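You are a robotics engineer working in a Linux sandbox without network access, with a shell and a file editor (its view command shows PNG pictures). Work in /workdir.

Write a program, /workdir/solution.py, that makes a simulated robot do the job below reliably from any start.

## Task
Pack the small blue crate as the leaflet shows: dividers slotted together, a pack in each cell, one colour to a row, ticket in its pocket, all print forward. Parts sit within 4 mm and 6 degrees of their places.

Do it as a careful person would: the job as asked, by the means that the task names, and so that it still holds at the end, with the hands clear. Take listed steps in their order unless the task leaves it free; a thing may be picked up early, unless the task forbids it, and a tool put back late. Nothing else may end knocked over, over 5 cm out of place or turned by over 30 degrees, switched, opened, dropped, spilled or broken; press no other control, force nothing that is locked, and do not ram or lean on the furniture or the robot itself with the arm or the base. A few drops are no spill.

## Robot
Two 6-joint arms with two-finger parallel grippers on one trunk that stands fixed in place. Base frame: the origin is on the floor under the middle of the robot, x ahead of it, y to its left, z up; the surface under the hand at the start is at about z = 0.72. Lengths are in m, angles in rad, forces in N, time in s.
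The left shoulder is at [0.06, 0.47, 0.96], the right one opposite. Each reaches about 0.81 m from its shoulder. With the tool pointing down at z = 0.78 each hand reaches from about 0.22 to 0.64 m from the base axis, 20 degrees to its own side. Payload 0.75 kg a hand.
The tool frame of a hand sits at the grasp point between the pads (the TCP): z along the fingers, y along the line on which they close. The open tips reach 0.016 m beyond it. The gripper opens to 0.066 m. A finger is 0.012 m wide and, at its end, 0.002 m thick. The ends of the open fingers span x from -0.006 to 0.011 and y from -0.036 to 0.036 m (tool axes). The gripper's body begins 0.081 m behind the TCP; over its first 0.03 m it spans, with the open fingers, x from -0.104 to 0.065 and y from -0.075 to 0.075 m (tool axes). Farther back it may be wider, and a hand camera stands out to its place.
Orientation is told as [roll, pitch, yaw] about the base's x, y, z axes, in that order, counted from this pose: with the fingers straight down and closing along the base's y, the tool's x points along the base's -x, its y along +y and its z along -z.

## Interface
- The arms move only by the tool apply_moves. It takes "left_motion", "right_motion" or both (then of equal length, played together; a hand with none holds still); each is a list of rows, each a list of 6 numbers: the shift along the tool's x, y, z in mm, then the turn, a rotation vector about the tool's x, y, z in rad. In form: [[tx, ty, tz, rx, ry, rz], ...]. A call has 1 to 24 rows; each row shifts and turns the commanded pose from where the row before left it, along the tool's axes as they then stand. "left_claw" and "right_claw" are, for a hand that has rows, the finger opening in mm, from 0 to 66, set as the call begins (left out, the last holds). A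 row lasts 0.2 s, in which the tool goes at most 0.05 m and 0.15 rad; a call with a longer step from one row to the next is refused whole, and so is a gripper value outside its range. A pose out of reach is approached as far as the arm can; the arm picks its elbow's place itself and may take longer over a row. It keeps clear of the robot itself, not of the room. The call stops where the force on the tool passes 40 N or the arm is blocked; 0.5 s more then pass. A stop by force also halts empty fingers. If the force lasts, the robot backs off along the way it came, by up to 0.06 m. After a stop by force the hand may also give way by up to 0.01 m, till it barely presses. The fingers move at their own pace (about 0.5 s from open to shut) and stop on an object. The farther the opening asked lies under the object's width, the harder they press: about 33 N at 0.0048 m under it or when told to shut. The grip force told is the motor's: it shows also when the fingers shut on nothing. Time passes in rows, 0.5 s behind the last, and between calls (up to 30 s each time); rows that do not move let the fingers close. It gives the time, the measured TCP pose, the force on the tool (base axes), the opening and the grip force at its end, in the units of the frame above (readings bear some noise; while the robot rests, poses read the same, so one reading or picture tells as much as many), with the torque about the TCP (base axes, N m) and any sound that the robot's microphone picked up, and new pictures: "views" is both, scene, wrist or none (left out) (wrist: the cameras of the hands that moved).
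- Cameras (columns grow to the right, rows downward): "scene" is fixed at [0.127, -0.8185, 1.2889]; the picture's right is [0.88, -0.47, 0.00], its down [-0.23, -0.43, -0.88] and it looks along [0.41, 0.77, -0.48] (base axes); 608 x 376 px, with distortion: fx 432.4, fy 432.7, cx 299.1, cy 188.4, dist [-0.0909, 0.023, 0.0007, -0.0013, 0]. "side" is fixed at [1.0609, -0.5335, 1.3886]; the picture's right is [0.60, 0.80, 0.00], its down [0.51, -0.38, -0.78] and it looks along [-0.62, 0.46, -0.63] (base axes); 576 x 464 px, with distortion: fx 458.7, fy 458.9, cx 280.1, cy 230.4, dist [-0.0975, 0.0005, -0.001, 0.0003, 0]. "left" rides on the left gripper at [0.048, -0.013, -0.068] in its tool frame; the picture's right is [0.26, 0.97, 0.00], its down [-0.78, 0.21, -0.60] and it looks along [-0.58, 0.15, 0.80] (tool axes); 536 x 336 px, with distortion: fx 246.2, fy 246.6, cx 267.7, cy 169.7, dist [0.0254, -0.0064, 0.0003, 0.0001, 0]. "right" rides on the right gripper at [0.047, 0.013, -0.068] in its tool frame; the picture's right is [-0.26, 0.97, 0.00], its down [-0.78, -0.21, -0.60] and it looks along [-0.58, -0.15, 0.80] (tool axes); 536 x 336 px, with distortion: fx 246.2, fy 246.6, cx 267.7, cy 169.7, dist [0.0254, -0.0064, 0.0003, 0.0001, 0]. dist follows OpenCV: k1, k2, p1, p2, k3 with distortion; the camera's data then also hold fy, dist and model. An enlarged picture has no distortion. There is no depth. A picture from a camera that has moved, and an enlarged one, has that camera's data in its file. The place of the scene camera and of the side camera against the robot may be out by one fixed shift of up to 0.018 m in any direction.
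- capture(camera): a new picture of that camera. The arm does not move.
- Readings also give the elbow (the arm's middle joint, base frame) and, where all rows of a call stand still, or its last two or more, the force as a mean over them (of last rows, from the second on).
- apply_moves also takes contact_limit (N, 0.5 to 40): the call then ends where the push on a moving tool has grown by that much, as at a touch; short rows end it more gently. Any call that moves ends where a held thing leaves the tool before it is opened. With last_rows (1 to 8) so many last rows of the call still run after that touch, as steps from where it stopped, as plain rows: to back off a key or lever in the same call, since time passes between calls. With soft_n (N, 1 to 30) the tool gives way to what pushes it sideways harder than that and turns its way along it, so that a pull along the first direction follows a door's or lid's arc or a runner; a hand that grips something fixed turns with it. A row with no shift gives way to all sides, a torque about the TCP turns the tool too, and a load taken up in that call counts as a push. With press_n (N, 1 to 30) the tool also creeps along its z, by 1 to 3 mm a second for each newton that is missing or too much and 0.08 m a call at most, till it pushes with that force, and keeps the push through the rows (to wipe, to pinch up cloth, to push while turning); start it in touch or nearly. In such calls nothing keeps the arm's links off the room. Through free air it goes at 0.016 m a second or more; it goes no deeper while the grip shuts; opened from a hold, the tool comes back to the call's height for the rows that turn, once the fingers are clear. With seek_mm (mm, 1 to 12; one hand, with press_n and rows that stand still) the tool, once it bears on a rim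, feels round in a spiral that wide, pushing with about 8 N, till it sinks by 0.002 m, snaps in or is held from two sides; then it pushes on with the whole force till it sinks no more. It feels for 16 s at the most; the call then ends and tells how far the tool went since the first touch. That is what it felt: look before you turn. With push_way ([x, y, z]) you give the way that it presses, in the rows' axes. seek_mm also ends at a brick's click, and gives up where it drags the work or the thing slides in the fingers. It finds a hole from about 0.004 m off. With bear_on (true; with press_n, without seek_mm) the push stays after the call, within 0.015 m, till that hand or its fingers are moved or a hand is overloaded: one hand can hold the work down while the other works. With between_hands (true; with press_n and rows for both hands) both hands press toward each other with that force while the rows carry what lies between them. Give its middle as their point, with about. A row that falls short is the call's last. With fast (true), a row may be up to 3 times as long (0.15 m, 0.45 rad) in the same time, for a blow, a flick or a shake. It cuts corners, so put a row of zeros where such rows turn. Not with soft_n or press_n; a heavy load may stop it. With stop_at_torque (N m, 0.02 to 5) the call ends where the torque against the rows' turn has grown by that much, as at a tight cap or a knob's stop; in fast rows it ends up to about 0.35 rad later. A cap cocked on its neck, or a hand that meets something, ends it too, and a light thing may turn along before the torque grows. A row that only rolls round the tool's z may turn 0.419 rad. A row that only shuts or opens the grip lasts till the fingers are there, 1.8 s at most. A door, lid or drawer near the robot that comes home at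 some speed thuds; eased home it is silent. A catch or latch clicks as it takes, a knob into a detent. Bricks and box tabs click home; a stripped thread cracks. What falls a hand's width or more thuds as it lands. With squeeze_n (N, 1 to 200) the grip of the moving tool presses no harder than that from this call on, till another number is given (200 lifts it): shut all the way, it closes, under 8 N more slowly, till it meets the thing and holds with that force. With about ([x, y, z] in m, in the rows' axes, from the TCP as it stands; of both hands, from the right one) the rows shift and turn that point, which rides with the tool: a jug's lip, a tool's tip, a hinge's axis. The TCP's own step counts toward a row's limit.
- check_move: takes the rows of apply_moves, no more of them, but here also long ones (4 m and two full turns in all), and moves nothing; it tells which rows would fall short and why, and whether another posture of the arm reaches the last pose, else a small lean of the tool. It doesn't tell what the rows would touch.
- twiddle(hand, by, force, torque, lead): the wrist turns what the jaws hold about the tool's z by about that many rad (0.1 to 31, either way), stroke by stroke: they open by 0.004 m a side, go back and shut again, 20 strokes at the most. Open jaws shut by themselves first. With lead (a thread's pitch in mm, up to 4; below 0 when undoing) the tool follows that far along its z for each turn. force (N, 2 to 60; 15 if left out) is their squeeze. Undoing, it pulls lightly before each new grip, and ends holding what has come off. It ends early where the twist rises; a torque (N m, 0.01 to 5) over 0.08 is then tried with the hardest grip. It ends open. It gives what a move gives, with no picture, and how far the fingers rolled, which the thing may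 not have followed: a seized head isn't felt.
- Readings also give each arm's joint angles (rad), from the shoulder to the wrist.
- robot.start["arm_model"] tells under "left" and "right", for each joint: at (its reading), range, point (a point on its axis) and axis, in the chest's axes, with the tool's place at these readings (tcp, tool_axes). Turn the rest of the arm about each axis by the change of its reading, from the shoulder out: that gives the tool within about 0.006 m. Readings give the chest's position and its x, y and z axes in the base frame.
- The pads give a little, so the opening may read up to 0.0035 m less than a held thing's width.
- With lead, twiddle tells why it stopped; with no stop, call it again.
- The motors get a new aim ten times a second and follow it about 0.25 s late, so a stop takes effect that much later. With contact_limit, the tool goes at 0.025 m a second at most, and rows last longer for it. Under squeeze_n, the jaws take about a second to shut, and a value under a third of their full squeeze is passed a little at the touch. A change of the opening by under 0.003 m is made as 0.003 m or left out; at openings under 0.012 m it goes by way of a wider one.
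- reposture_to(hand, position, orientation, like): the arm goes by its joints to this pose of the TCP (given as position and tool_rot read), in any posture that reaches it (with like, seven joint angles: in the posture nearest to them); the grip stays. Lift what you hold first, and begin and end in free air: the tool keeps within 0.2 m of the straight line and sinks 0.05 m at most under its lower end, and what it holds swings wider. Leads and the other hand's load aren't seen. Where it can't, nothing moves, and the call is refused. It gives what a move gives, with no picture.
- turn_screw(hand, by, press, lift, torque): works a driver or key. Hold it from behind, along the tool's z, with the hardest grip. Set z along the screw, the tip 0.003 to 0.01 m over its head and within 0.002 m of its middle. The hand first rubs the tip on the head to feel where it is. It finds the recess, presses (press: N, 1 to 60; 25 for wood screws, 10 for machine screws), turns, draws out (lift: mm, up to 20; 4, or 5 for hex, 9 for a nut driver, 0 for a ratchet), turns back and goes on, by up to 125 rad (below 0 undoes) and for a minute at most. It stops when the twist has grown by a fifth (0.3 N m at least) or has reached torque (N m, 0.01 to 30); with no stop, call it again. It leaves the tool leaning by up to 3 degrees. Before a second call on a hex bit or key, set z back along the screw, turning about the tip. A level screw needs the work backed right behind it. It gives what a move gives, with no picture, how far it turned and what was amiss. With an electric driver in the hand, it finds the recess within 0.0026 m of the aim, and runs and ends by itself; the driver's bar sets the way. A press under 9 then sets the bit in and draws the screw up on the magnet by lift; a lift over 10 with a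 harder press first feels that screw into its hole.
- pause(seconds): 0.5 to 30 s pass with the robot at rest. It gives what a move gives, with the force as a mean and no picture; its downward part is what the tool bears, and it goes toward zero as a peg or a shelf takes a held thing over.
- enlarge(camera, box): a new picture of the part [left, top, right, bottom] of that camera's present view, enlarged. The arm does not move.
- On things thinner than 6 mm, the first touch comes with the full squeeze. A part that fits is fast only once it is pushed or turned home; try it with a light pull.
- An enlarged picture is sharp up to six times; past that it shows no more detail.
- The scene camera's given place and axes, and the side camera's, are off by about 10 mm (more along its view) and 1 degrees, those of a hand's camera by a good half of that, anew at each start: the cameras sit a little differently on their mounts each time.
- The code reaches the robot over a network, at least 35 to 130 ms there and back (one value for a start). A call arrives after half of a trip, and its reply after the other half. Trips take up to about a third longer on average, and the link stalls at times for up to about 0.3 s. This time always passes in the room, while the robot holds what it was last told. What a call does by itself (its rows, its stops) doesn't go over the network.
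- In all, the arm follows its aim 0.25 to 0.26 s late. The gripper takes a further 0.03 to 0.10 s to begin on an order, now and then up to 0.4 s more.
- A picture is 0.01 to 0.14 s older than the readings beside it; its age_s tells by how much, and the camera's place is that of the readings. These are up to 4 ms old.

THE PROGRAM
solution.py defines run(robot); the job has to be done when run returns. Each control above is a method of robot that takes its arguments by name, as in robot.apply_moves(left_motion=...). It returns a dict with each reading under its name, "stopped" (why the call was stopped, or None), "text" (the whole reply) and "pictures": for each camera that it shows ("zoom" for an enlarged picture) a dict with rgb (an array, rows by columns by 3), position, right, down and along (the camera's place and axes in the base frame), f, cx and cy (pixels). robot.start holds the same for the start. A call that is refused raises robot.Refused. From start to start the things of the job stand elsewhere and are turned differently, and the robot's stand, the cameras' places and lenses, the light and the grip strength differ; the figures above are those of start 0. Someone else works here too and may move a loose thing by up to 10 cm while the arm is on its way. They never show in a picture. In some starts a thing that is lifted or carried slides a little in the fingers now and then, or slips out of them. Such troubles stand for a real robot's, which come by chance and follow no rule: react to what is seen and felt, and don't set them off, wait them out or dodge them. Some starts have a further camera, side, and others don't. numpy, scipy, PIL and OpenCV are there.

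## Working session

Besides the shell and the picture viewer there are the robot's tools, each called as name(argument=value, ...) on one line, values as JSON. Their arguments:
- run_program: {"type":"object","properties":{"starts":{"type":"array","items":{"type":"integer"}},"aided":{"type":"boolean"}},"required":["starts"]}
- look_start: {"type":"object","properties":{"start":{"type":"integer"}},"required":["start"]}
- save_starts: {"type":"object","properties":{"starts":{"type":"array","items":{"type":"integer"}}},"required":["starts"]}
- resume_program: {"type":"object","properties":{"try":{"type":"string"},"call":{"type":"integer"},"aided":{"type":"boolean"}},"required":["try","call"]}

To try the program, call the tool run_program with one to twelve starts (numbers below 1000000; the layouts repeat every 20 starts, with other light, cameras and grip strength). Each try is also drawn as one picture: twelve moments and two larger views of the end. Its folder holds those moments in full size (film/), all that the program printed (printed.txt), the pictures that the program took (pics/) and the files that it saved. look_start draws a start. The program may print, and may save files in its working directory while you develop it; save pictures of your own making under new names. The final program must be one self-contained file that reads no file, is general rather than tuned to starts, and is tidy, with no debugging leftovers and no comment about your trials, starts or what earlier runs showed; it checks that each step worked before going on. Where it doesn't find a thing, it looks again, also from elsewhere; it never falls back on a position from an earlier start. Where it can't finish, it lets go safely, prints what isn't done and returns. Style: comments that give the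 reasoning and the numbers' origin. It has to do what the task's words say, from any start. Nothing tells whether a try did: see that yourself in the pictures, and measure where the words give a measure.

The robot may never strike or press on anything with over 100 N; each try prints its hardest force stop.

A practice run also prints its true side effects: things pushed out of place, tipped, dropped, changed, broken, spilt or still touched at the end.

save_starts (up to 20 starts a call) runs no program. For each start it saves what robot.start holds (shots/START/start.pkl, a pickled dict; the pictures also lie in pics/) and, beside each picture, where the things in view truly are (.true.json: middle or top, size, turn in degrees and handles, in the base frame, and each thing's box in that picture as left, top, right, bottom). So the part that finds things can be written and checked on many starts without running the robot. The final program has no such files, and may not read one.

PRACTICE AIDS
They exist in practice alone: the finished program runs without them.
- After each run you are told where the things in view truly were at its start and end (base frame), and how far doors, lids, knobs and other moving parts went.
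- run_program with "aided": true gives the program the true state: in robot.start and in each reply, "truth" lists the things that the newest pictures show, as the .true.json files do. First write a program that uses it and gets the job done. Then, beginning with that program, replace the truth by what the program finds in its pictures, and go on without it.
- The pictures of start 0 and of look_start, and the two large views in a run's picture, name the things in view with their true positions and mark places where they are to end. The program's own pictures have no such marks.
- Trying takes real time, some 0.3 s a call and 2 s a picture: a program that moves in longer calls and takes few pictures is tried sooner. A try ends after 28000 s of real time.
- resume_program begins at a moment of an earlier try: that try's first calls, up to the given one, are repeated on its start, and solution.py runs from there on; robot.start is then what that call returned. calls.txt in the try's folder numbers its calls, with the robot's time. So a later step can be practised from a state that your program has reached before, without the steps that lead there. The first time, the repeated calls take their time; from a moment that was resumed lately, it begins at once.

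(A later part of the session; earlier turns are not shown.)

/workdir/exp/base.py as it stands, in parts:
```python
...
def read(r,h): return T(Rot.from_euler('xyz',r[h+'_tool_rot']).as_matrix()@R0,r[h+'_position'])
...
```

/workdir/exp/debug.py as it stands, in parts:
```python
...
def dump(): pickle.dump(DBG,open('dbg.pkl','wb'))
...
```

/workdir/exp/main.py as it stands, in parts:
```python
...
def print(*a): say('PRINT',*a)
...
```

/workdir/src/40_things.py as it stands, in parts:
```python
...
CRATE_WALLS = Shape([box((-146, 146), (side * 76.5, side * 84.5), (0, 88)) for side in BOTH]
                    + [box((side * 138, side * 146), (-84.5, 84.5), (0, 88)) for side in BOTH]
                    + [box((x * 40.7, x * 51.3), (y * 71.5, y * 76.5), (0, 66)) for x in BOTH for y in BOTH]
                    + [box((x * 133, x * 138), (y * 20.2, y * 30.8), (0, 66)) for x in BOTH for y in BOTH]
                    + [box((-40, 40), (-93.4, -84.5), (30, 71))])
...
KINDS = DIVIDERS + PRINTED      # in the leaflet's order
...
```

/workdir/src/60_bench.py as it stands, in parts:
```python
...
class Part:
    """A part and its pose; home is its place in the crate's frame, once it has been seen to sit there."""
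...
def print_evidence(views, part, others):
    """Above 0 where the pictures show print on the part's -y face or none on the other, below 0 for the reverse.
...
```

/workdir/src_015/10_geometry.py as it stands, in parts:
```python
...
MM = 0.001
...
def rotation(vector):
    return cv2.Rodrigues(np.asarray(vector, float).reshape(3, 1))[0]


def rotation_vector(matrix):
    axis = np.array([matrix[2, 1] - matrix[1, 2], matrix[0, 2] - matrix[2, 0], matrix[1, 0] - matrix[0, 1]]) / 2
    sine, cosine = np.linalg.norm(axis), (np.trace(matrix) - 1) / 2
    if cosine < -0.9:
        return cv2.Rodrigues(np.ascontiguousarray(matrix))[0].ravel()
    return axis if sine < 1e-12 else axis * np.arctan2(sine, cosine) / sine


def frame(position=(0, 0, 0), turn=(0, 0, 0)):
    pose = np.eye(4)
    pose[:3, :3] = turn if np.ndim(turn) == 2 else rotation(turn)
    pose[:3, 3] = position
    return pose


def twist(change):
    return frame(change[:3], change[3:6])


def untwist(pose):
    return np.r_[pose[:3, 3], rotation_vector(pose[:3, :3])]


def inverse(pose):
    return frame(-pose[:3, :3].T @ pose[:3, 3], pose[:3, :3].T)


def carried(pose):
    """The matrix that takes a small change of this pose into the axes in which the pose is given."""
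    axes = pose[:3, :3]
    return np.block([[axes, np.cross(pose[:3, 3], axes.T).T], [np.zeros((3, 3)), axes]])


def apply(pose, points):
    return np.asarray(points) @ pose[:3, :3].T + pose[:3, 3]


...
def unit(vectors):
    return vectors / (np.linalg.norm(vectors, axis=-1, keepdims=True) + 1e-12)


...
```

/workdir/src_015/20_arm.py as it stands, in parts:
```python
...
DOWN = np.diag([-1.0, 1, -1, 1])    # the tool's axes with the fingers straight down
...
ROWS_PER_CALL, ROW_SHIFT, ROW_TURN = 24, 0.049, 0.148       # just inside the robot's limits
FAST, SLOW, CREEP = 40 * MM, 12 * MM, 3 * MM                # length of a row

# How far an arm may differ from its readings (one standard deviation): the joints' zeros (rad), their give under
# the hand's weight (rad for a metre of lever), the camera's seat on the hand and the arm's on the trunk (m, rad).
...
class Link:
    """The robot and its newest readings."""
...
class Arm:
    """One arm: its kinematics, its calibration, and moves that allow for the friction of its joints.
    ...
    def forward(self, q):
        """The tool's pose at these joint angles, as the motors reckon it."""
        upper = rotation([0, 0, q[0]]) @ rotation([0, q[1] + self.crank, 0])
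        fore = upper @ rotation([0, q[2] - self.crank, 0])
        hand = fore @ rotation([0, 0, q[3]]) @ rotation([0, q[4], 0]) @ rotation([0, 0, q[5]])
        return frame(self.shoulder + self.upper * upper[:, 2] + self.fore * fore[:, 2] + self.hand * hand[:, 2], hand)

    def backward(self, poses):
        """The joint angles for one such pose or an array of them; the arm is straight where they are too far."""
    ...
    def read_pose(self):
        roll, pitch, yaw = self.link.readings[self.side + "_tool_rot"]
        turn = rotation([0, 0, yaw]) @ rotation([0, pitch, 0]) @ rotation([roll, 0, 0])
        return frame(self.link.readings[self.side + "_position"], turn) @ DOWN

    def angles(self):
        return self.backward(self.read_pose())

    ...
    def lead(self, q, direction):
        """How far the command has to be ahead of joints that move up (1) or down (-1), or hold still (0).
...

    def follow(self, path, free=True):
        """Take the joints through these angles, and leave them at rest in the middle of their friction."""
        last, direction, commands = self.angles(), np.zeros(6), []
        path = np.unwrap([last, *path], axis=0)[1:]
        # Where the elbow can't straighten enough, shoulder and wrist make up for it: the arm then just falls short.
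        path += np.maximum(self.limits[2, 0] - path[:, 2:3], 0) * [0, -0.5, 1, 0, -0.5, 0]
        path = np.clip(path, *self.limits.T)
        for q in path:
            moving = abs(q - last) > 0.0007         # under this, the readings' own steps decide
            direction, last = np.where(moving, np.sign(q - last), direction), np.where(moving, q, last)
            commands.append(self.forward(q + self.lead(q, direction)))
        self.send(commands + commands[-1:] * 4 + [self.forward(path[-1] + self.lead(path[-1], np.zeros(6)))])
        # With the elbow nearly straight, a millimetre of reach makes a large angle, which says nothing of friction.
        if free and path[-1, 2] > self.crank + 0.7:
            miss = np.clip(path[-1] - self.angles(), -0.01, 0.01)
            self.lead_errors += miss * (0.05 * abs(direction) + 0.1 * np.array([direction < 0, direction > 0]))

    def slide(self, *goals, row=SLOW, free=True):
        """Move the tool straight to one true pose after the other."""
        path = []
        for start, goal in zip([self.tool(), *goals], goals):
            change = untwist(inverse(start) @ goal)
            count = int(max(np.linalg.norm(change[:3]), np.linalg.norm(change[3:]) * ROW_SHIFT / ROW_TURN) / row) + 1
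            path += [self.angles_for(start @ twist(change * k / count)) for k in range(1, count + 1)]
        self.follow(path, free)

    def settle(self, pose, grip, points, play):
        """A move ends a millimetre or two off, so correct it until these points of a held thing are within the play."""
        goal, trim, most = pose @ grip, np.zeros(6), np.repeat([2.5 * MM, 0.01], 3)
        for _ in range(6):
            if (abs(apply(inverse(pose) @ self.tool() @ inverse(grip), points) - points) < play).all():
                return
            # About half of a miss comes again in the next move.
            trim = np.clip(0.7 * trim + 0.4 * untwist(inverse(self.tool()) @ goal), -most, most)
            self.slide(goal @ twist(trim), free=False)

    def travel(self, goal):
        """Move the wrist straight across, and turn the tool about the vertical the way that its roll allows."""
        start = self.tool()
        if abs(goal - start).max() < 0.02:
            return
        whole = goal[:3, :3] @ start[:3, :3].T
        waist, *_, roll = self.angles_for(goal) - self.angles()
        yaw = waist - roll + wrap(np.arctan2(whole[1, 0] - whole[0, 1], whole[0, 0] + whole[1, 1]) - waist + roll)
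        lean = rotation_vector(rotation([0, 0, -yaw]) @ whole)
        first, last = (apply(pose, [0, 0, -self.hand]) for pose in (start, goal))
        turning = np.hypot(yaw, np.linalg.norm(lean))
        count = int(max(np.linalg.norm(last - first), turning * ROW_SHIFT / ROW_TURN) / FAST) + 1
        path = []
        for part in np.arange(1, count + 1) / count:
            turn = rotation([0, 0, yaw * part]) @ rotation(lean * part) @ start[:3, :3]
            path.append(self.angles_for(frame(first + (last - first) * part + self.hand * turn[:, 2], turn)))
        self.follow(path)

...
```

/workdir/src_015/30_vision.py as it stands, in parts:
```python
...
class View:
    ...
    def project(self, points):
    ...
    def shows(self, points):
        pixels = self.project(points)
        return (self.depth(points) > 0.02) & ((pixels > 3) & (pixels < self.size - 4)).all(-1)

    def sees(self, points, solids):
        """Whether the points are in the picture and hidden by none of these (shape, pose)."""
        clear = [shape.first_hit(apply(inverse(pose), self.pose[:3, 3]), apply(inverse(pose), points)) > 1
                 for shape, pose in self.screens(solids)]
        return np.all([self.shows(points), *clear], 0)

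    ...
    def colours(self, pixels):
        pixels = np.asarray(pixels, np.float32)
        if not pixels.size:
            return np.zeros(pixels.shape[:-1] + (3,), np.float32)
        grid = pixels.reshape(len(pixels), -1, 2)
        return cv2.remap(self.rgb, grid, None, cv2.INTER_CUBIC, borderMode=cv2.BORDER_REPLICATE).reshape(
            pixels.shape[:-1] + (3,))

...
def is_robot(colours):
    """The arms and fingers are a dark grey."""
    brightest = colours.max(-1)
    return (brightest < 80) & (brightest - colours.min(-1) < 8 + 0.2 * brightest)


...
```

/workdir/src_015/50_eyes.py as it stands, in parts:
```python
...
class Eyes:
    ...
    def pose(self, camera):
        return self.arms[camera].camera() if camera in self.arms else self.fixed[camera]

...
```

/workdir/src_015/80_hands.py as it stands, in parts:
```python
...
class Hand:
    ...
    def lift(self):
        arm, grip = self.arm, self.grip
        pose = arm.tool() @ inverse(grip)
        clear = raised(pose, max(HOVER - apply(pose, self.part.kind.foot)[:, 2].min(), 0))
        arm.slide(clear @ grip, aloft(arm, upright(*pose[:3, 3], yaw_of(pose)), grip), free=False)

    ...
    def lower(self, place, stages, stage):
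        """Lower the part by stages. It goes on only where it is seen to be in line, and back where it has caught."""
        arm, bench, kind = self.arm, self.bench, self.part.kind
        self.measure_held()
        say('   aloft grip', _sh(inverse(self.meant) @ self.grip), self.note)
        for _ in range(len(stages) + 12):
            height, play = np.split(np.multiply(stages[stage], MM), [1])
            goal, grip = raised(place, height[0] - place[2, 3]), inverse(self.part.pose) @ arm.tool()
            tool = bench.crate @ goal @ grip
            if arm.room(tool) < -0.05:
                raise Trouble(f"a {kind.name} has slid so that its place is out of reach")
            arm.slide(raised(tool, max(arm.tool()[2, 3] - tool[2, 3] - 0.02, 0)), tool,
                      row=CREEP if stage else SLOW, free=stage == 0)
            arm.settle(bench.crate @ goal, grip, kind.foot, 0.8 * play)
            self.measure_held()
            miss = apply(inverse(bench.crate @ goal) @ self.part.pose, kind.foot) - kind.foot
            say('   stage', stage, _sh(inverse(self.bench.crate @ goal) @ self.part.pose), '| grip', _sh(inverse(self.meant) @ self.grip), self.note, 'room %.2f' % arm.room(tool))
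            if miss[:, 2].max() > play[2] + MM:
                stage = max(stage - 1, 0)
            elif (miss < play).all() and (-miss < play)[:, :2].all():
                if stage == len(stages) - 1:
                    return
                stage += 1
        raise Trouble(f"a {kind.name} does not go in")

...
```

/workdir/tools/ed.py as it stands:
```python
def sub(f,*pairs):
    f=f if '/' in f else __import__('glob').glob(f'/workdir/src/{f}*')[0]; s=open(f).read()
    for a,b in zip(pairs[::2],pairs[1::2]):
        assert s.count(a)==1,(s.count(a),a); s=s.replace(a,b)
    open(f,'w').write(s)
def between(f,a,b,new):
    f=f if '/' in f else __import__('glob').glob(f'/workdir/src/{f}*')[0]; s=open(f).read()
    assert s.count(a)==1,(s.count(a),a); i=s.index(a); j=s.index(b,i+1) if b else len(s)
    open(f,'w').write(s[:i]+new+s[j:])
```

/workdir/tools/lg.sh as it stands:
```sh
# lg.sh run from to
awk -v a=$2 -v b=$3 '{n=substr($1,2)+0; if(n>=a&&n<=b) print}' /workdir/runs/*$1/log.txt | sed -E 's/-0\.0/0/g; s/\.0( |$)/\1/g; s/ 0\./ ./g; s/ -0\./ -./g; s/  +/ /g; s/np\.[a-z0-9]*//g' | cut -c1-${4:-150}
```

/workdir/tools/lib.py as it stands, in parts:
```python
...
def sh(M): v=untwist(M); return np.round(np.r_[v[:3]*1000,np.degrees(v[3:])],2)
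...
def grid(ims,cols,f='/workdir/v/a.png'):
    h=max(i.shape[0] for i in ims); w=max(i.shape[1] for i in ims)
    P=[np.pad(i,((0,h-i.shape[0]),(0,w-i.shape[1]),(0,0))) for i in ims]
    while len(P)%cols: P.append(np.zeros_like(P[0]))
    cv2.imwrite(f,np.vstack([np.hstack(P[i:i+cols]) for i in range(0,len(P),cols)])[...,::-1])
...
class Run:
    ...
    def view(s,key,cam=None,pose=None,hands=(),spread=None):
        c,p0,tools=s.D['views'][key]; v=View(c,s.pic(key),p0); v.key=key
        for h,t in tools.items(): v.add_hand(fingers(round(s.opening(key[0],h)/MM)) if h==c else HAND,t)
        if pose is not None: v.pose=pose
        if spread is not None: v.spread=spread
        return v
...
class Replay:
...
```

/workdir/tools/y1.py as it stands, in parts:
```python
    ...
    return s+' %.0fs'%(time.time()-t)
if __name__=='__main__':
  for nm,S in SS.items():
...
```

View /workdir/v/a.png

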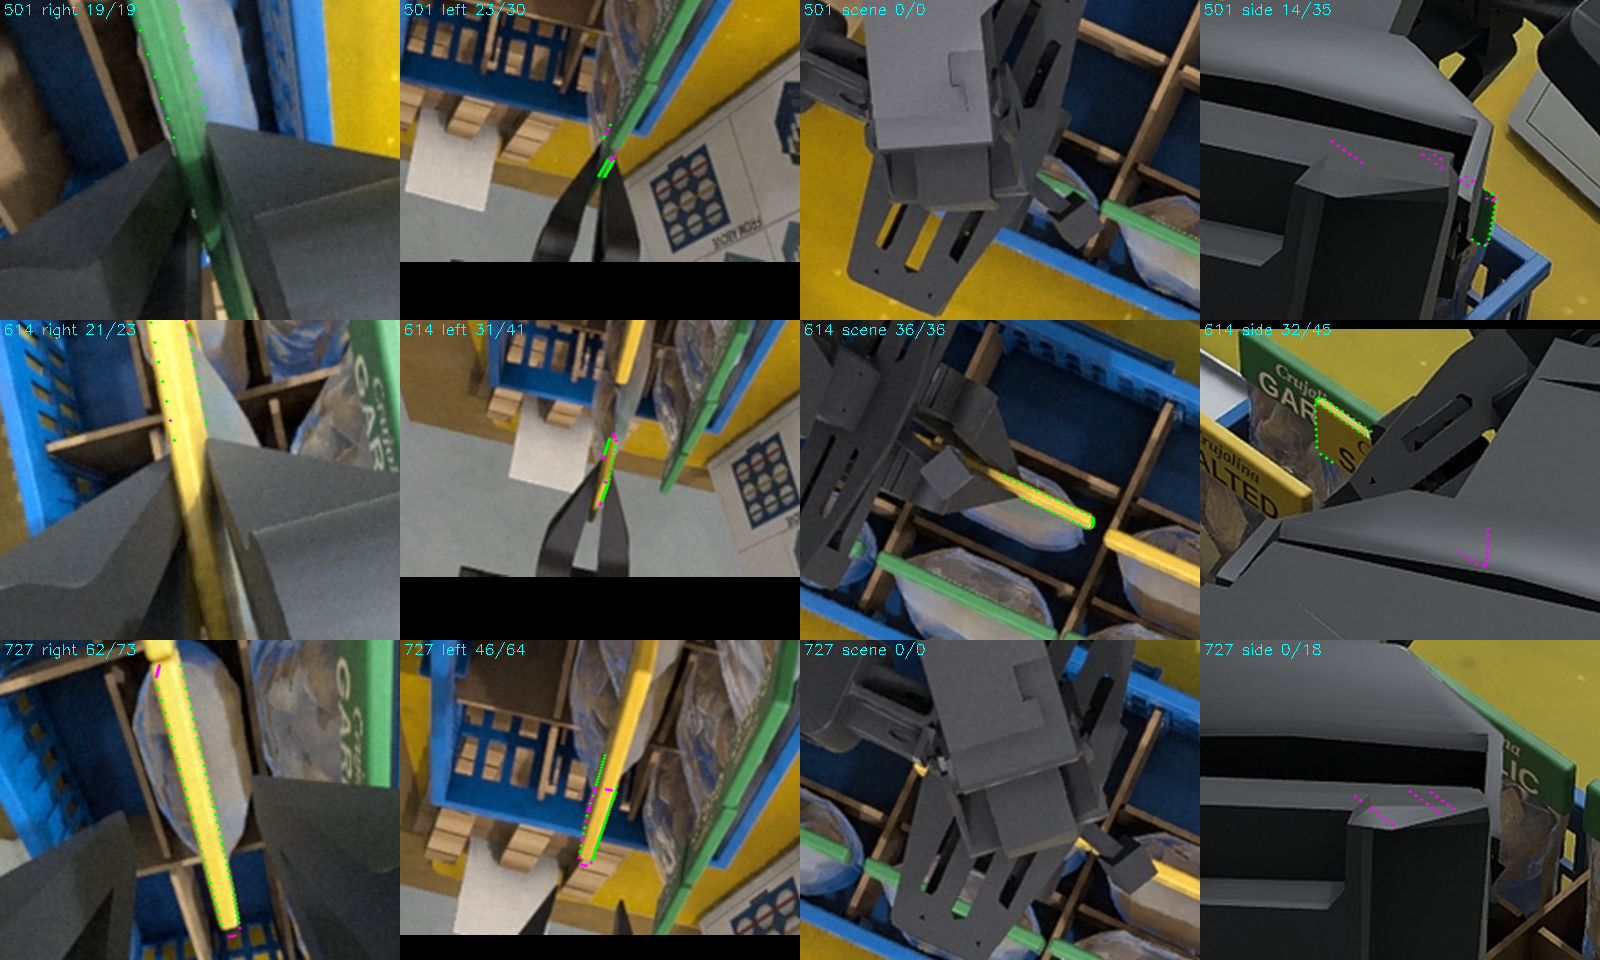

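```bash
cd /workdir/tools && cat > x8.py <<'EOF'
from lib import *
for nm in sys.argv[1:]:
  R=Run(nm)
  for h in ('left','right'):
    L=Link(Replay(R)); a=Arm(L,h); cmd=a.command; out=[]; PP=[]
    for n,name,k,r in R.calls[:1500]:
        L.readings.update(r)
        if h+'_motion' not in k: continue
        for row in k[h+'_motion']: cmd=cmd@twist(np.r_[np.array(row[:3])*MM,row[3:]])
        if r['stopped']: cmd=a.read_pose()
        if len(k[h+'_motion'])<24:
            q=a.angles(); P=a.forward(q+a.lead(q,np.zeros(6))); out.append([n,*(P-cmd)[:3,3]*1000,*rotation_vector(P[:3,:3]@cmd[:3,:3].T)*1000])
    out=np.array(out); print(nm[-3:],h[0],' | '.join(' '.join('%.0f'%x for x in np.median(o,0)[1:]) for o in np.array_split(out,6)))
EOF
python3 x8.py 016_start158 016_start155 016_start154 016_start156 016_start157 015_start153 015_start150 015_start141
```

```text
158 l 1 1 -3 4 4 0 | -2 2 -5 6 5 -2 | -3 2 -5 9 5 -6 | -4 2 -7 13 7 -8 | -3 4 -7 16 7 -8 | -2 5 -6 16 6 -7
158 r -0 -1 1 -1 5 -0 | 1 -3 0 -1 6 -0 | 1 -4 -1 -6 4 -1 | 0 -3 -0 -5 4 -0 | -1 -3 0 -5 6 -0 | 1 -4 1 3 11 1
155 l 1 -0 -1 -0 1 -2 | -1 -0 -1 0 -0 -2 | -1 -1 -0 -1 -2 -1 | -0 -0 -1 -1 0 -0 | 0 -2 -4 6 3 -3 | -0 -2 -2 1 2 -2
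155 r -1 0 -0 -2 7 -2 | -2 -0 -0 1 7 -4 | -3 -1 0 -4 7 0 | -4 -2 -0 -6 8 1 | -5 -2 -1 -8 7 -1 | -6 -2 -3 -11 10 2
154 l 1 -1 -1 5 3 1 | 0 0 -3 9 4 2 | 0 1 -2 6 3 3 | -0 0 -4 11 1 2 | -1 2 -5 10 1 3 | -0 3 -7 10 2 5
154 r -0 -0 0 2 6 0 | 0 1 2 0 5 2 | 1 1 2 1 7 3 | 2 -2 2 2 8 -1 | -1 -1 2 -5 9 2 | -0 -0 2 0 10 3
156 l 1 -1 -1 5 2 -1 | 1 -2 -2 6 2 -1 | 1 -3 -2 5 2 1 | 0 -2 -7 10 3 0 | 0 -1 -5 7 4 -2 | 1 -0 -6 7 4 -1
156 r 0 0 2 2 2 1 | -1 -0 1 -0 -1 1 | -1 0 1 1 -0 3 | -0 -1 1 6 -0 1 | -0 0 1 8 0 3 | 1 1 2 5 -1 0
157 l 1 -1 -0 1 3 -0 | 1 0 -0 5 2 -1 | 2 0 -2 4 1 -1 | 1 -1 -4 7 2 -2 | 2 1 -6 10 -1 -1 | 3 1 -6 10 -2 -3
157 r -0 -0 1 -0 3 3 | -1 -0 1 -4 -1 5 | 0 0 2 1 -1 8 | 1 -0 1 4 -1 8 | -0 1 1 -1 2 8 | 1 2 2 2 1 7
153 l 2 -1 -1 3 4 1 | 2 1 -2 2 2 0 | 2 2 -3 5 3 0 | 2 1 -3 1 2 -2 | 3 2 -4 5 3 0 | 3 3 -5 6 4 -0
153 r 0 1 3 -0 3 1 | 1 0 2 1 5 0 | 1 -2 2 1 6 4 | 1 -1 3 0 6 7 | 0 -2 2 -3 9 9 | 0 -0 3 0 12 13
150 l 1 1 -2 8 2 -0 | 0 2 -4 11 3 0 | 2 4 -5 14 4 1 | 2 5 -2 12 5 2 | 2 5 -2 14 5 2 | 2 6 -2 13 9 4
150 r 0 -1 3 1 3 2 | -1 -0 4 0 1 4 | -1 -1 4 2 2 2 | -0 -1 3 -1 2 0 | 1 0 5 -1 1 2 | 0 0 7 4 2 1
141 l 1 -0 -0 2 2 -0 | 2 1 -1 4 2 -1 | 3 2 -2 9 1 -1 | 3 2 -1 1 3 1 | 4 2 0 8 -0 -2 | 5 2 -1 8 2 0
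141 r 0 0 1 4 4 1 | -1 2 0 4 4 3 | -0 2 -0 2 6 2 | 0 1 -0 1 7 3 | 0 2 0 3 8 1 | -0 2 1 4 5 2
```

```bash
cd /workdir/tools && cat > x9.py <<'EOF'
from lib import *
from scipy.spatial.transform import Rotation as Ro
def rp(cmd,dp,dr):
    e=Ro.from_matrix((cmd@DOWN)[:3,:3]).as_euler('xyz').round(dr); return frame(cmd[:3,3].round(dp),Ro.from_euler('xyz',e).as_matrix())@DOWN
H={'none':(None,None,None),'row1,3':((1,3),None,None),'row2,4':((2,4),None,None),'row0,4':((0,4),None,None),'call4,3':(None,None,(4,3)),'call4,4':(None,None,(4,4)),'each4,3':(None,(4,3),None),'each4,4':(None,(4,4),None)}
Rs=[Run(n) for n in sys.argv[1:]]
for name_,(rr,er,cr) in H.items():
  res=[]
  for R in Rs:
   for h in ('left','right'):
    L=Link(Replay(R)); a=Arm(L,h); cmd=a.command; out=[]
    for n,name,k,r in R.calls[:1500]:
        L.readings.update(r)
        if h+'_motion' not in k: continue
        for row in k[h+'_motion']:
            row=np.array(row)
            if rr: row=np.r_[row[:3].round(rr[0]),row[3:].round(rr[1])]
            cmd=cmd@twist(np.r_[row[:3]*MM,row[3:]])
            if er: cmd=rp(cmd,*er)
        if cr: cmd=rp(cmd,*cr)
        if len(k[h+'_motion'])<24:
            q=a.angles(); P=a.forward(q+a.lead(q,np.zeros(6))); out.append([*(P-cmd)[:3,3]*1000,*rotation_vector(P[:3,:3]@cmd[:3,:3].T)*1000])
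    o=[np.median(o,0) for o in np.array_split(np.array(out),6)]; d=o[-1]-o[0]; res.append('%.0f/%.0f'%(np.linalg.norm(d[:3]),np.linalg.norm(d[3:])))
  print(name_,*res)
EOF
python3 x9.py 016_start158 016_start155 015_start153; sed -n 90,92p ../runs/015_start153/calls.txt | cut -c1-400
```

```text
none 6/14 3/7 3/2 6/11 5/3 1/15
row1,3 12/82 12/47 3/31 13/13 8/7 2/53
row2,4 5/14 3/7 2/3 6/12 5/3 1/14
row0,4 140/14 20/7 56/3 79/12 42/3 48/14
call4,3 5/18 3/8 4/7 8/14 6/8 3/22
call4,4 6/15 2/7 3/2 5/10 6/3 1/15
each4,3 11/64 3/16 6/11 19/62 9/22 8/15
each4,4 8/13 7/8 3/3 8/11 4/4 11/15
90 216.8 s enlarge
91 216.9 s enlarge
92 220.4 s apply_moves
```

```bash
cd /workdir/tools && cat > k0.py <<'EOF'
from lib import *
D=[]
for d in sorted(glob.glob('/workdir/runs/01[56]_*')):
   R=Run(d.split('/')[-1])
   for h in ('left','right'):
    L=Link(Replay(R)); a=Arm(L,h); cmd=a.command; out=[]; C=[]; q0=a.angles(); calls=0
    for n,name,k,r in R.calls[:1700]:
        L.readings.update(r)
        if h+'_motion' not in k: continue
        calls+=1
        for row in k[h+'_motion']: cmd=cmd@twist(np.r_[np.array(row[:3])*MM,row[3:]]); C.append(cmd)
        if h+'_claw' in k: C=[]; continue
        if len(C)>=6 and abs(C[-2]-C[-6]).max()<1e-7:
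            q=a.angles(); qc=a.backward(C[-2]); df=qc-a.backward(C[-1]); d_=np.sign(df)*(abs(df)>1e-6)
            if len(C)>6:
                st=qc-a.backward(C[-7]); d_=np.where(abs(st)>.012,np.sign(st),d_)
            out.append(dict(n=n,cmd=C[-2],q=q,d=d_,rows=len(C),calls=calls,q0=q0)); C=[]; q0=q; calls=0
    L.robot=None; a.link=None; D.append((R.start,h,a.__dict__,out))
pickle.dump(D,open('/tmp/k.pkl','wb'))
EOF
python3 k0.py; cat > k1.py <<'EOF'
from lib import *
D=pickle.load(open('/tmp/k.pkl','rb')); A=[]
for s,h,dd,out in D:
    a=Arm.__new__(Arm); a.__dict__=dd; last=out[0]['cmd']
    for o in out:
        q=o['q']; T=a.forward(q); o['J']=np.array([untwist(inverse(T)@a.forward(q+1e-5*e))/1e-5 for e in np.eye(6)]).T
        o['m']=untwist(inverse(o['cmd'])@a.forward(q+a.lead(q,o['d']))); o['Ad']=carried(inverse(o['cmd'])@last); last=o['cmd']
        o['W']=rotation([0,0,-q[0]])@T[:3,:3]; o['low']=T[2,3]<.96; up=(1+o['d'])/2; o['S']=np.c_[np.diag(1-up),np.diag(up)]
def report(name,f):
    E=[];B=[]
    for s,h,dd,out in D:
        e=np.array([o['W']@(r[:3]+np.cross(r[3:],[0,0,.1])) for o,r in zip(out,f(out)) if o['low']])*1000
        E.append(e); B.append(np.array([np.convolve(c,np.ones(7)/7,'valid') for c in e.T]).T)
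    E=np.vstack(E);B=np.vstack(B); print(name,'rms',np.sqrt((E**2).mean(0)),'bias99',np.percentile(abs(B),99,0),'max',abs(B).max(0))
def lms(g,gl=1,allm=False,leak=0):
    def f(out):
        le=np.zeros(12); dr=np.zeros(6)
        for o in out:
            dr=o['Ad']@dr; r=o['m']-dr+o['J']@o['S']@le; yield r
            free=o['rows']>9
            if free and o['q'][2]>.9: d=o['d']; le=le*(1-leak)+gl*(np.clip(-np.linalg.solve(o['J'],r),-.01,.01)*(.05*abs(d)+.1*np.array([d<0,d>0]))).ravel()
            if free or allm: dr=dr+g*np.clip(r,-np.repeat([.004,.01],3),np.repeat([.004,.01],3))
    return f
def kal(qp=.1,qr=.3,ql=.3,allm=True,nz=1,p0=4):
    sd=np.array([2,5,6,2.5,4,3])*1e-3*nz
    def f(out):
        x=np.zeros(18); P=np.diag(np.r_[[1]*3,[3]*3,[p0]*12]*1e-3)**2
        for o in out:
            F=block_diag(o['Ad'],np.eye(12)); x=F@x; P=F@P@F.T+np.diag(np.r_[[qp]*3,[qr]*3,[ql]*12]*1e-3)**2
            H=np.c_[np.eye(6),-o['J']@o['S']]; r=o['m']-H@x; yield r
            if allm or o['rows']>9:
                S=H@P@H.T+o['J']@np.diag((sd*(3-2*abs(o['d'])))**2)@o['J'].T+np.eye(6)*1e-7
                K=P@H.T@np.linalg.inv(S)/max(1,np.sqrt(r@np.linalg.solve(S,r))/3); x=x+K@r; P=P-K@H@P; P=(P+P.T)/2
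    return f
if __name__=='__main__':
  for e in sys.argv[1:]: report(e,eval(e))
EOF
python3 k1.py 'lms(0,0)' 'lms(0)' 'lms(.1)' 'lms(.05,1,True)' 'lms(.1,1,True)' 'lms(.2,1,True)' 'lms(.1,.5,True)' 'lms(.1,.5,True,.02)' 'lms(.1,0,True)' 'kal()' 'kal(allm=False)' 'kal(ql=.1)' 'kal(ql=.6)' 'kal(.3,.6,.3)'
```

```text
lms(0,0) rms [3.37 2.34 4.46] bias99 [7.83 5.18 9.83] max [ 8.85  7.19 11.9 ]
lms(0) rms [2.48 1.64 3.39] bias99 [5.88 3.38 8.14] max [ 8.77  5.34 12.15]
lms(.1) rms [1.53 1.28 2.56] bias99 [2.96 2.61 5.35] max [4.62 3.27 9.29]
lms(.05,1,True) rms [1.41 1.23 2.29] bias99 [2.2  2.1  3.98] max [4.2  3.57 8.59]
lms(.1,1,True) rms [1.34 1.17 2.25] bias99 [1.88 1.8  3.82] max [3.84 2.94 8.76]
lms(.2,1,True) rms [1.31 1.13 2.23] bias99 [1.59 1.49 3.41] max [3.37 2.51 7.95]
lms(.1,.5,True) rms [1.33 1.13 2.26] bias99 [1.88 1.77 3.8 ] max [3.87 2.84 8.95]
lms(.1,.5,True,.02) rms [1.4  1.08 2.3 ] bias99 [1.95 1.67 3.95] max [4.18 2.71 9.29]
lms(.1,0,True) rms [1.64 1.32 2.55] bias99 [2.44 2.12 4.63] max [4.56 3.8  9.54]
kal() rms [1.35 0.95 2.28] bias99 [2.02 1.27 4.15] max [4.32 1.91 9.33]
kal(allm=False) rms [1.49 1.07 2.62] bias99 [2.71 1.81 5.91] max [ 4.35  2.81 10.85]
kal(ql=.1) rms [1.39 0.96 2.36] bias99 [2.08 1.42 4.33] max [4.59 2.08 9.76]
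kal(ql=.6) rms [1.36 0.96 2.24] bias99 [1.95 1.15 3.98] max [4.07 1.82 8.79]
kal(.3,.6,.3) rms [1.35 0.93 2.26] bias99 [1.95 1.1  3.92] max [4.08 1.67 8.74]
```

```bash
cd /workdir/tools && cat > k2.py <<'EOF'
from k1 import *
def l2(g,gl,gr=None,elb=.9,trim=0,leak=0,cl=.01):
    gr=g if gr is None else gr
    def f(out):
        le=np.zeros(12); dr=np.zeros(6); t=np.zeros(6)
        for o in out:
            if o['rows']>7: t=t*0
            dr=o['Ad']@dr; r=o['m']-dr+o['J']@o['S']@le-t; yield r
            d=o['d']; e=np.clip(-np.linalg.solve(o['J'],r+t),-cl,cl)
            if o['q'][2]<elb: e=e*[1,0,0,1,0,1]
            le=le*(1-leak)+gl*(e*np.array([d<0,d>0])).ravel()
            dr=dr+np.repeat([g,gr],3)*np.clip(r+t,-np.repeat([.004,.01],3),np.repeat([.004,.01],3))
            t=.7*t+trim*r
    return f
for e in sys.argv[1:]: report(e,eval(e))
EOF
python3 k2.py 'l2(.1,.1)' 'l2(.2,.1)' 'l2(.3,.1)' 'l2(.15,.15)' 'l2(.15,.25)' 'l2(.15,.15,elb=0)' 'l2(.15,.15,elb=0,leak=.01)' 'l2(.15,.15,.05)' 'l2(.15,.15,trim=.2)' 'l2(.1,.15,trim=.4)' 'l2(.1,.2,elb=0,leak=.005)'
```

```text
l2(.1,.1) rms [1.32 1.06 2.26] bias99 [1.78 1.48 3.88] max [3.89 2.65 8.81]
l2(.2,.1) rms [1.3  1.05 2.25] bias99 [1.58 1.23 3.51] max [3.48 2.2  7.97]
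l2(.3,.1) rms [1.31 1.05 2.24] bias99 [1.37 1.09 3.25] max [3.06 1.95 6.84]
l2(.15,.15) rms [1.33 1.05 2.25] bias99 [1.64 1.26 3.61] max [3.72 2.11 8.51]
l2(.15,.25) rms [1.39 1.07 2.27] bias99 [1.6  1.24 3.44] max [3.76 1.9  8.73]
l2(.15,.15,elb=0) rms [1.34 1.04 2.24] bias99 [1.59 1.25 3.27] max [3.55 2.06 7.48]
l2(.15,.15,elb=0,leak=.01) rms [1.32 1.02 2.23] bias99 [1.55 1.22 3.31] max [3.65 2.12 8.  ]
l2(.15,.15,.05) rms [1.36 1.1  2.25] bias99 [1.75 1.49 3.57] max [3.55 2.14 7.98]
l2(.15,.15,trim=.2) rms [1.31 1.03 2.17] bias99 [1.34 1.15 2.75] max [3.29 1.91 6.66]
l2(.1,.15,trim=.4) rms [1.31 1.03 2.14] bias99 [1.25 1.15 2.49] max [3.13 2.01 5.73]
l2(.1,.2,elb=0,leak=.005) rms [1.37 1.04 2.26] bias99 [1.71 1.31 3.36] max [3.74 2.1  7.82]
```

```bash
cd /workdir/tools && cat > /tmp/e4.py <<'EOF'
import sys,re; sys.path.insert(0,'/workdir/tools')
from ed import *
sub('20',"def follow(self, path, free=True):","def follow(self, path):","row=SLOW, free=True)","row=SLOW)","self.follow(path, free)","self.follow(path)","twist(trim), free=False)","twist(trim))")
between('20',"        # With the elbow nearly straight, a millimetre","    def slide(",'''        # A miss comes from the leads or from the command, which drifts as its rows add up; each takes a tenth of it.
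        miss = np.clip(path[-1] - self.angles(), -0.01, 0.01)
        self.lead_errors += 0.1 * miss * [direction < 0, direction > 0] - 0.01 * self.lead_errors
        miss = np.clip(untwist(inverse(self.forward(path[-1])) @ self.read_pose()), -USUAL_MISS, USUAL_MISS)
        self.command = self.command @ twist(0.1 * miss)

''')
sub('20',"goal, trim, most = pose @ grip, np.zeros(6), np.repeat([2.5 * MM, 0.01], 3)","goal, trim = pose @ grip, np.zeros(6)","-most, most)","-USUAL_MISS, USUAL_MISS)",
"# length of a row\n","# length of a row\nUSUAL_MISS = np.repeat([3 * MM, 0.01], 3)                   # a move that ends farther off has met something\n")
p='/workdir/src/80_hands.py'; s=open(p).read(); s=s.replace(", free=False)",")").replace("tool,\n                      row=CREEP if stage else SLOW, free=stage == 0)","tool, row=CREEP if stage else SLOW)"); open(p,'w').write(s)
EOF
python3 /tmp/e4.py; grep -n "free=" ../src/*.py; cat > p0.py <<'EOF'
from lib import *
R=Run(sys.argv[1]); n=int(sys.argv[2]); S=[s for s in R.D['states'] if s['n']>=n][0]; n0=[s['n'] for s in R.D['states'] if s['n']<n][-1]
parts=[Part(KINDS[k],p) for k,p,h in S['parts']]; P=min(parts,key=lambda p:np.linalg.norm(p.pose[:2,3]*1000-eval(sys.argv[3])))
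oth=[(CRATE_WALLS,S['crate'])]+[(p.kind.solid,p.pose) for p in parts if p is not P]; ims=[]
for key in R.D['views']:
    if n0<key[0]<=S['n']:
        v=R.view(key); e=print_evidence([v],P,oth)
        if e:
            c=v.project(apply(P.pose,[0,0,.12])).astype(int); im=np.pad(v.rgb.astype(np.uint8),((50,50),(50,50),(0,0)))[c[1]:c[1]+100,c[0]:c[0]+100]; im=cv2.resize(im,None,fx=3,fy=3,interpolation=cv2.INTER_CUBIC); cv2.putText(im,'%s %.2f'%(key,e),(3,14),0,.5,(0,255,255),1); ims.append(im)
grid(ims,5)
EOF
python3 p0.py 016_start156 528 347,330
```

```text
Traceback (most recent call last):
  File "/workdir/tools/p0.py", line 10, in <module>
    grid(ims,5)
    ~~~~^^^^^^^
  File "/workdir/tools/lib.py", line 19, in grid
    h=max(i.shape[0] for i in ims); w=max(i.shape[1] for i in ims)
ValueError: max() iterable argument is empty
```

View /workdir/v/a.png

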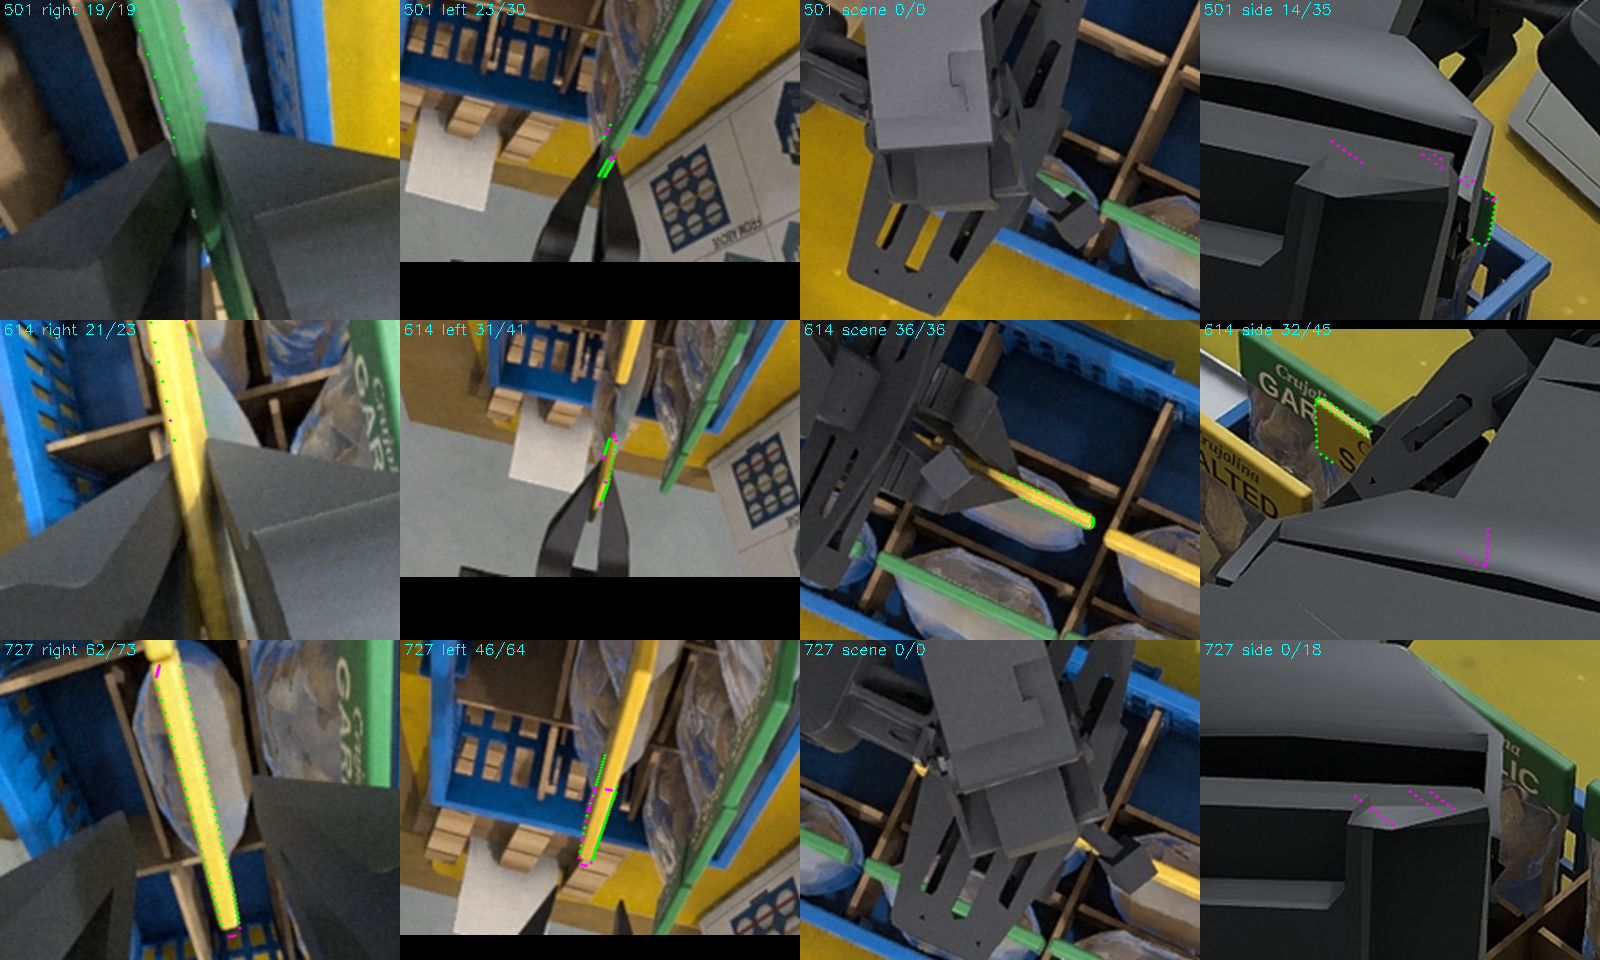

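```bash
cd /workdir/tools && rm ../v/a.png; cat > p0.py <<'EOF'
from lib import *
R=Run(sys.argv[1]); n=int(sys.argv[2]); S=[s for s in R.D['states'] if s['n']>=n][0]; n0=n-int(sys.argv[4])
parts=[Part(KINDS[k],p) for k,p,h in S['parts']]; P=min(parts,key=lambda p:np.linalg.norm(p.pose[:2,3]*1000-eval(sys.argv[3])))
oth=[(CRATE_WALLS,S['crate'])]+[(p.kind.solid,p.pose) for p in parts if p is not P]; ims=[]; kind=P.kind
g=np.array([[x,0,z] for z in kind.height-np.linspace(.008,.022,8) for x in np.linspace(-.7,.7,30)*kind.half])
for key in R.D['views']:
    if n0<key[0]<=S['n']:
        v=R.view(key); e=print_evidence([v],P,oth); f=unit(apply(inverse(P.pose),v.pose[:3,3])-g.mean(0))[1]; pts=apply(P.pose,g+[0,np.sign(f)*kind.half_thickness,0])
        if v.shows(pts).any() and abs(f)>.2:
            print(key,'facing %.2f sees %.2f robot %.2f'%(f,v.sees(pts,oth).mean(),is_robot(v.colours(v.project(pts))).mean()))
            r=int(np.ptp(v.project(pts),axis=0).max()); c=v.project(apply(P.pose,[0,0,.12])).astype(int).clip(0,v.size); im=np.pad(v.rgb.astype(np.uint8),((r,r),(r,r),(0,0)))[c[1]:c[1]+2*r,c[0]:c[0]+2*r]; im=cv2.resize(im,(200,200),interpolation=cv2.INTER_CUBIC); cv2.putText(im,'%s %.2f'%(key,e),(3,14),0,.5,(0,255,255),1); ims.append(im)
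grid(ims,6)
EOF
python3 p0.py 016_start156 528 347,330 36
```

```text
(494, 'zoom') facing 0.22 sees 0.00 robot 0.10
(499, 'right') facing 0.22 sees 0.00 robot 1.00
(506, 'left') facing 0.57 sees 0.39 robot 0.73
(508, 'left') facing 0.28 sees 1.00 robot 0.63
(512, 'left') facing -0.21 sees 1.00 robot 0.00
(514, 'zoom') facing 0.46 sees 0.53 robot 0.18
(516, 'zoom') facing 0.60 sees 0.49 robot 0.10
(518, 'zoom') facing 0.66 sees 1.00 robot 0.17
(520, 'zoom') facing 0.70 sees 1.00 robot 0.20
(522, 'zoom') facing 0.44 sees 1.00 robot 0.53
(524, 'zoom') facing 0.74 sees 0.67 robot 0.35
(526, 'zoom') facing 0.73 sees 0.00 robot 0.89
(528, 'zoom') facing 0.70 sees 0.80 robot 0.10
```

View /workdir/v/a.png

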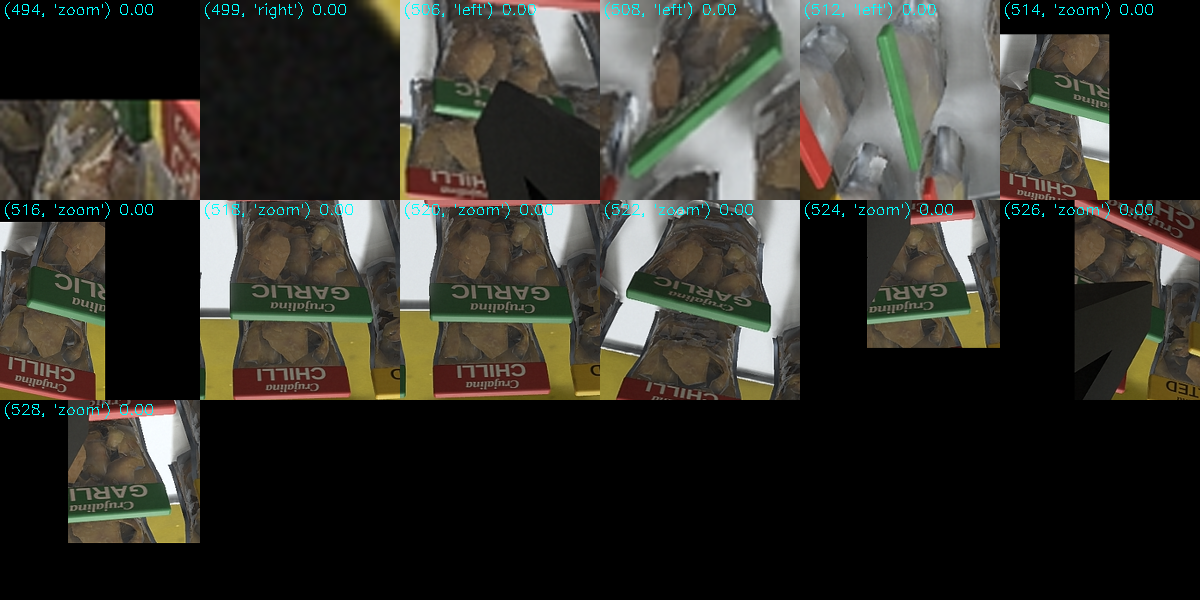

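```bash
cd /workdir/tools && sh lg.sh 016_start157 660 730 130 | grep -v stage; python3 - <<'EOF'
from lib import *
R=Run('016_start157')
for f in R.fits:
    if 700<f['n']<=830 and f['shape']=='GREEN.shape' and f['count']>30: print(f['n'],len(f['views']),'%.2f'%f['share'],f['count'],sh(f['out']))
EOF
```

```text
[661] stands 1.1 0 .2 0 0 -.1 .99 .98/80
[670] aloft grip 1.9 0 .5 0 -.4 0 .83 .74/181 .66/124 .81/854 .79/875 .47/563
[695] stands .1 -.4 .5 0 0 0 .83 .67/336
[696] judged green pack .23 [ .4 -.6 .5 -. -.1 -.4]
[696] green pack left from 434 155 723 0 .1 -80.2 to -92 51 6 0 0 0 grip 0 0 128 0 180 0
[699] stands 1.7 -1 .3 -.1 0 .1 .90 .49/73
[702] TROUBLE INJECT ('slip', 6)
[708] TROUBLE a green pack is not in the fingers
[708] PRINT Setback: a green pack is not in the fingers.
[723] inspected .85 .81/488 print 1.50
[723] judged green pack .24 [-0.7 -.1 .6 . -. -. ]
[723] inspected .86 .83/527 print 2.08
[723] judged green pack .26 [ .2 -.8 .6 .1 -. -.2]
723 6 0.85 488 [411.25  26.44 726.6    0.02  -0.01   1.72]
723 6 0.86 527 [320.28  23.   726.63   0.05  -0.01   1.51]
742 3 0.47 100 [433.51 153.59 727.65   0.16  -0.14  99.9 ]
742 4 0.22 70 [427.61 199.89 726.75  -0.09   0.07  97.15]
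760 7 0.45 203 [433.64 153.72 727.62   0.27  -0.26 100.08]
760 7 0.20 109 [425.58 197.74 727.32   0.    -0.03 102.58]
760 7 0.12 56 [442.28 100.01 726.92   0.05  -0.06  98.7 ]
760 7 0.31 148 [411.32  33.2  727.23   0.    -0.1    1.89]
760 7 0.65 119 [418.42  27.06 726.07   0.    -0.13   2.04]
760 7 0.85 130 [404.69  26.56 726.02   0.    -0.16   2.06]
760 7 0.50 105 [425.62  27.3  726.1    0.    -0.14   1.93]
760 7 0.75 129 [397.61  26.27 726.     0.    -0.13   2.1 ]
760 7 0.44 94 [432.57  27.56 726.1    0.    -0.12   2.01]
760 7 0.79 130 [390.73  25.95 725.97   0.    -0.18   2.31]
760 9 0.94 68 [319.64  20.44 723.78   0.04  -0.36   3.65]
760 8 0.26 69 [354.87  32.02 727.68  -0.     0.17   1.16]
780 10 0.47 262 [433.45 153.88 727.64   0.37  -0.36  99.86]
780 11 0.22 134 [425.66 198.46 727.67   0.01  -0.04 101.74]
780 10 0.13 74 [441.74 100.11 727.48   0.07  -0.08  98.88]
780 12 0.25 157 [380.72  30.98 726.19  -0.     0.04   2.06]
780 14 0.30 37 [306.89  18.44 725.46   0.02  -0.08  11.12]
780 14 0.22 37 [293.2   17.17 725.4    0.01  -0.05  11.21]
780 14 0.57 84 [319.15  20.12 725.79   0.02  -0.12   9.25]
780 11 0.21 124 [429.7   32.78 726.23   0.    -0.15   2.28]
793 6 0.86 492 [411.55  26.36 726.57   0.01  -0.03   1.59]
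793 6 0.87 532 [320.46  23.06 726.62   0.07  -0.     1.5 ]
810 3 0.43 93 [433.48 152.82 727.45   0.12  -0.11 100.07]
810 4 0.20 64 [427.64 199.12 726.11  -0.05   0.03  97.31]
810 4 0.39 62 [348.73  29.32 727.55   0.28  -0.01 176.  ]
810 4 0.38 36 [341.05  25.97 728.27   0.58  -0.01 178.12]
810 4 0.54 86 [355.28  25.33 729.33   0.51   0.03 177.79]
810 4 0.50 53 [333.98  25.98 728.4    0.59   0.01 178.02]
810 4 0.64 93 [ 361.63   26.39  727.96   -0.91   -0.01 -178.93]
810 4 0.75 95 [322.26  26.84 729.31   0.51   0.02 177.09]
828 7 0.56 323 [434.29 153.11 726.76   0.22  -0.16  99.86]
828 8 0.24 119 [424.05 206.21 726.3    0.06  -0.1  103.27]
828 7 0.23 103 [443.15  99.76 726.41  -0.03  -0.02  98.93]
828 7 0.39 85 [359.95  27.16 725.86   0.27  -0.01 176.52]
828 7 0.82 102 [ 352.32   24.2   725.91   -0.55    0.06 -178.01]
828 7 0.83 127 [ 366.88   24.55  725.7    -0.22    0.07 -177.58]
```

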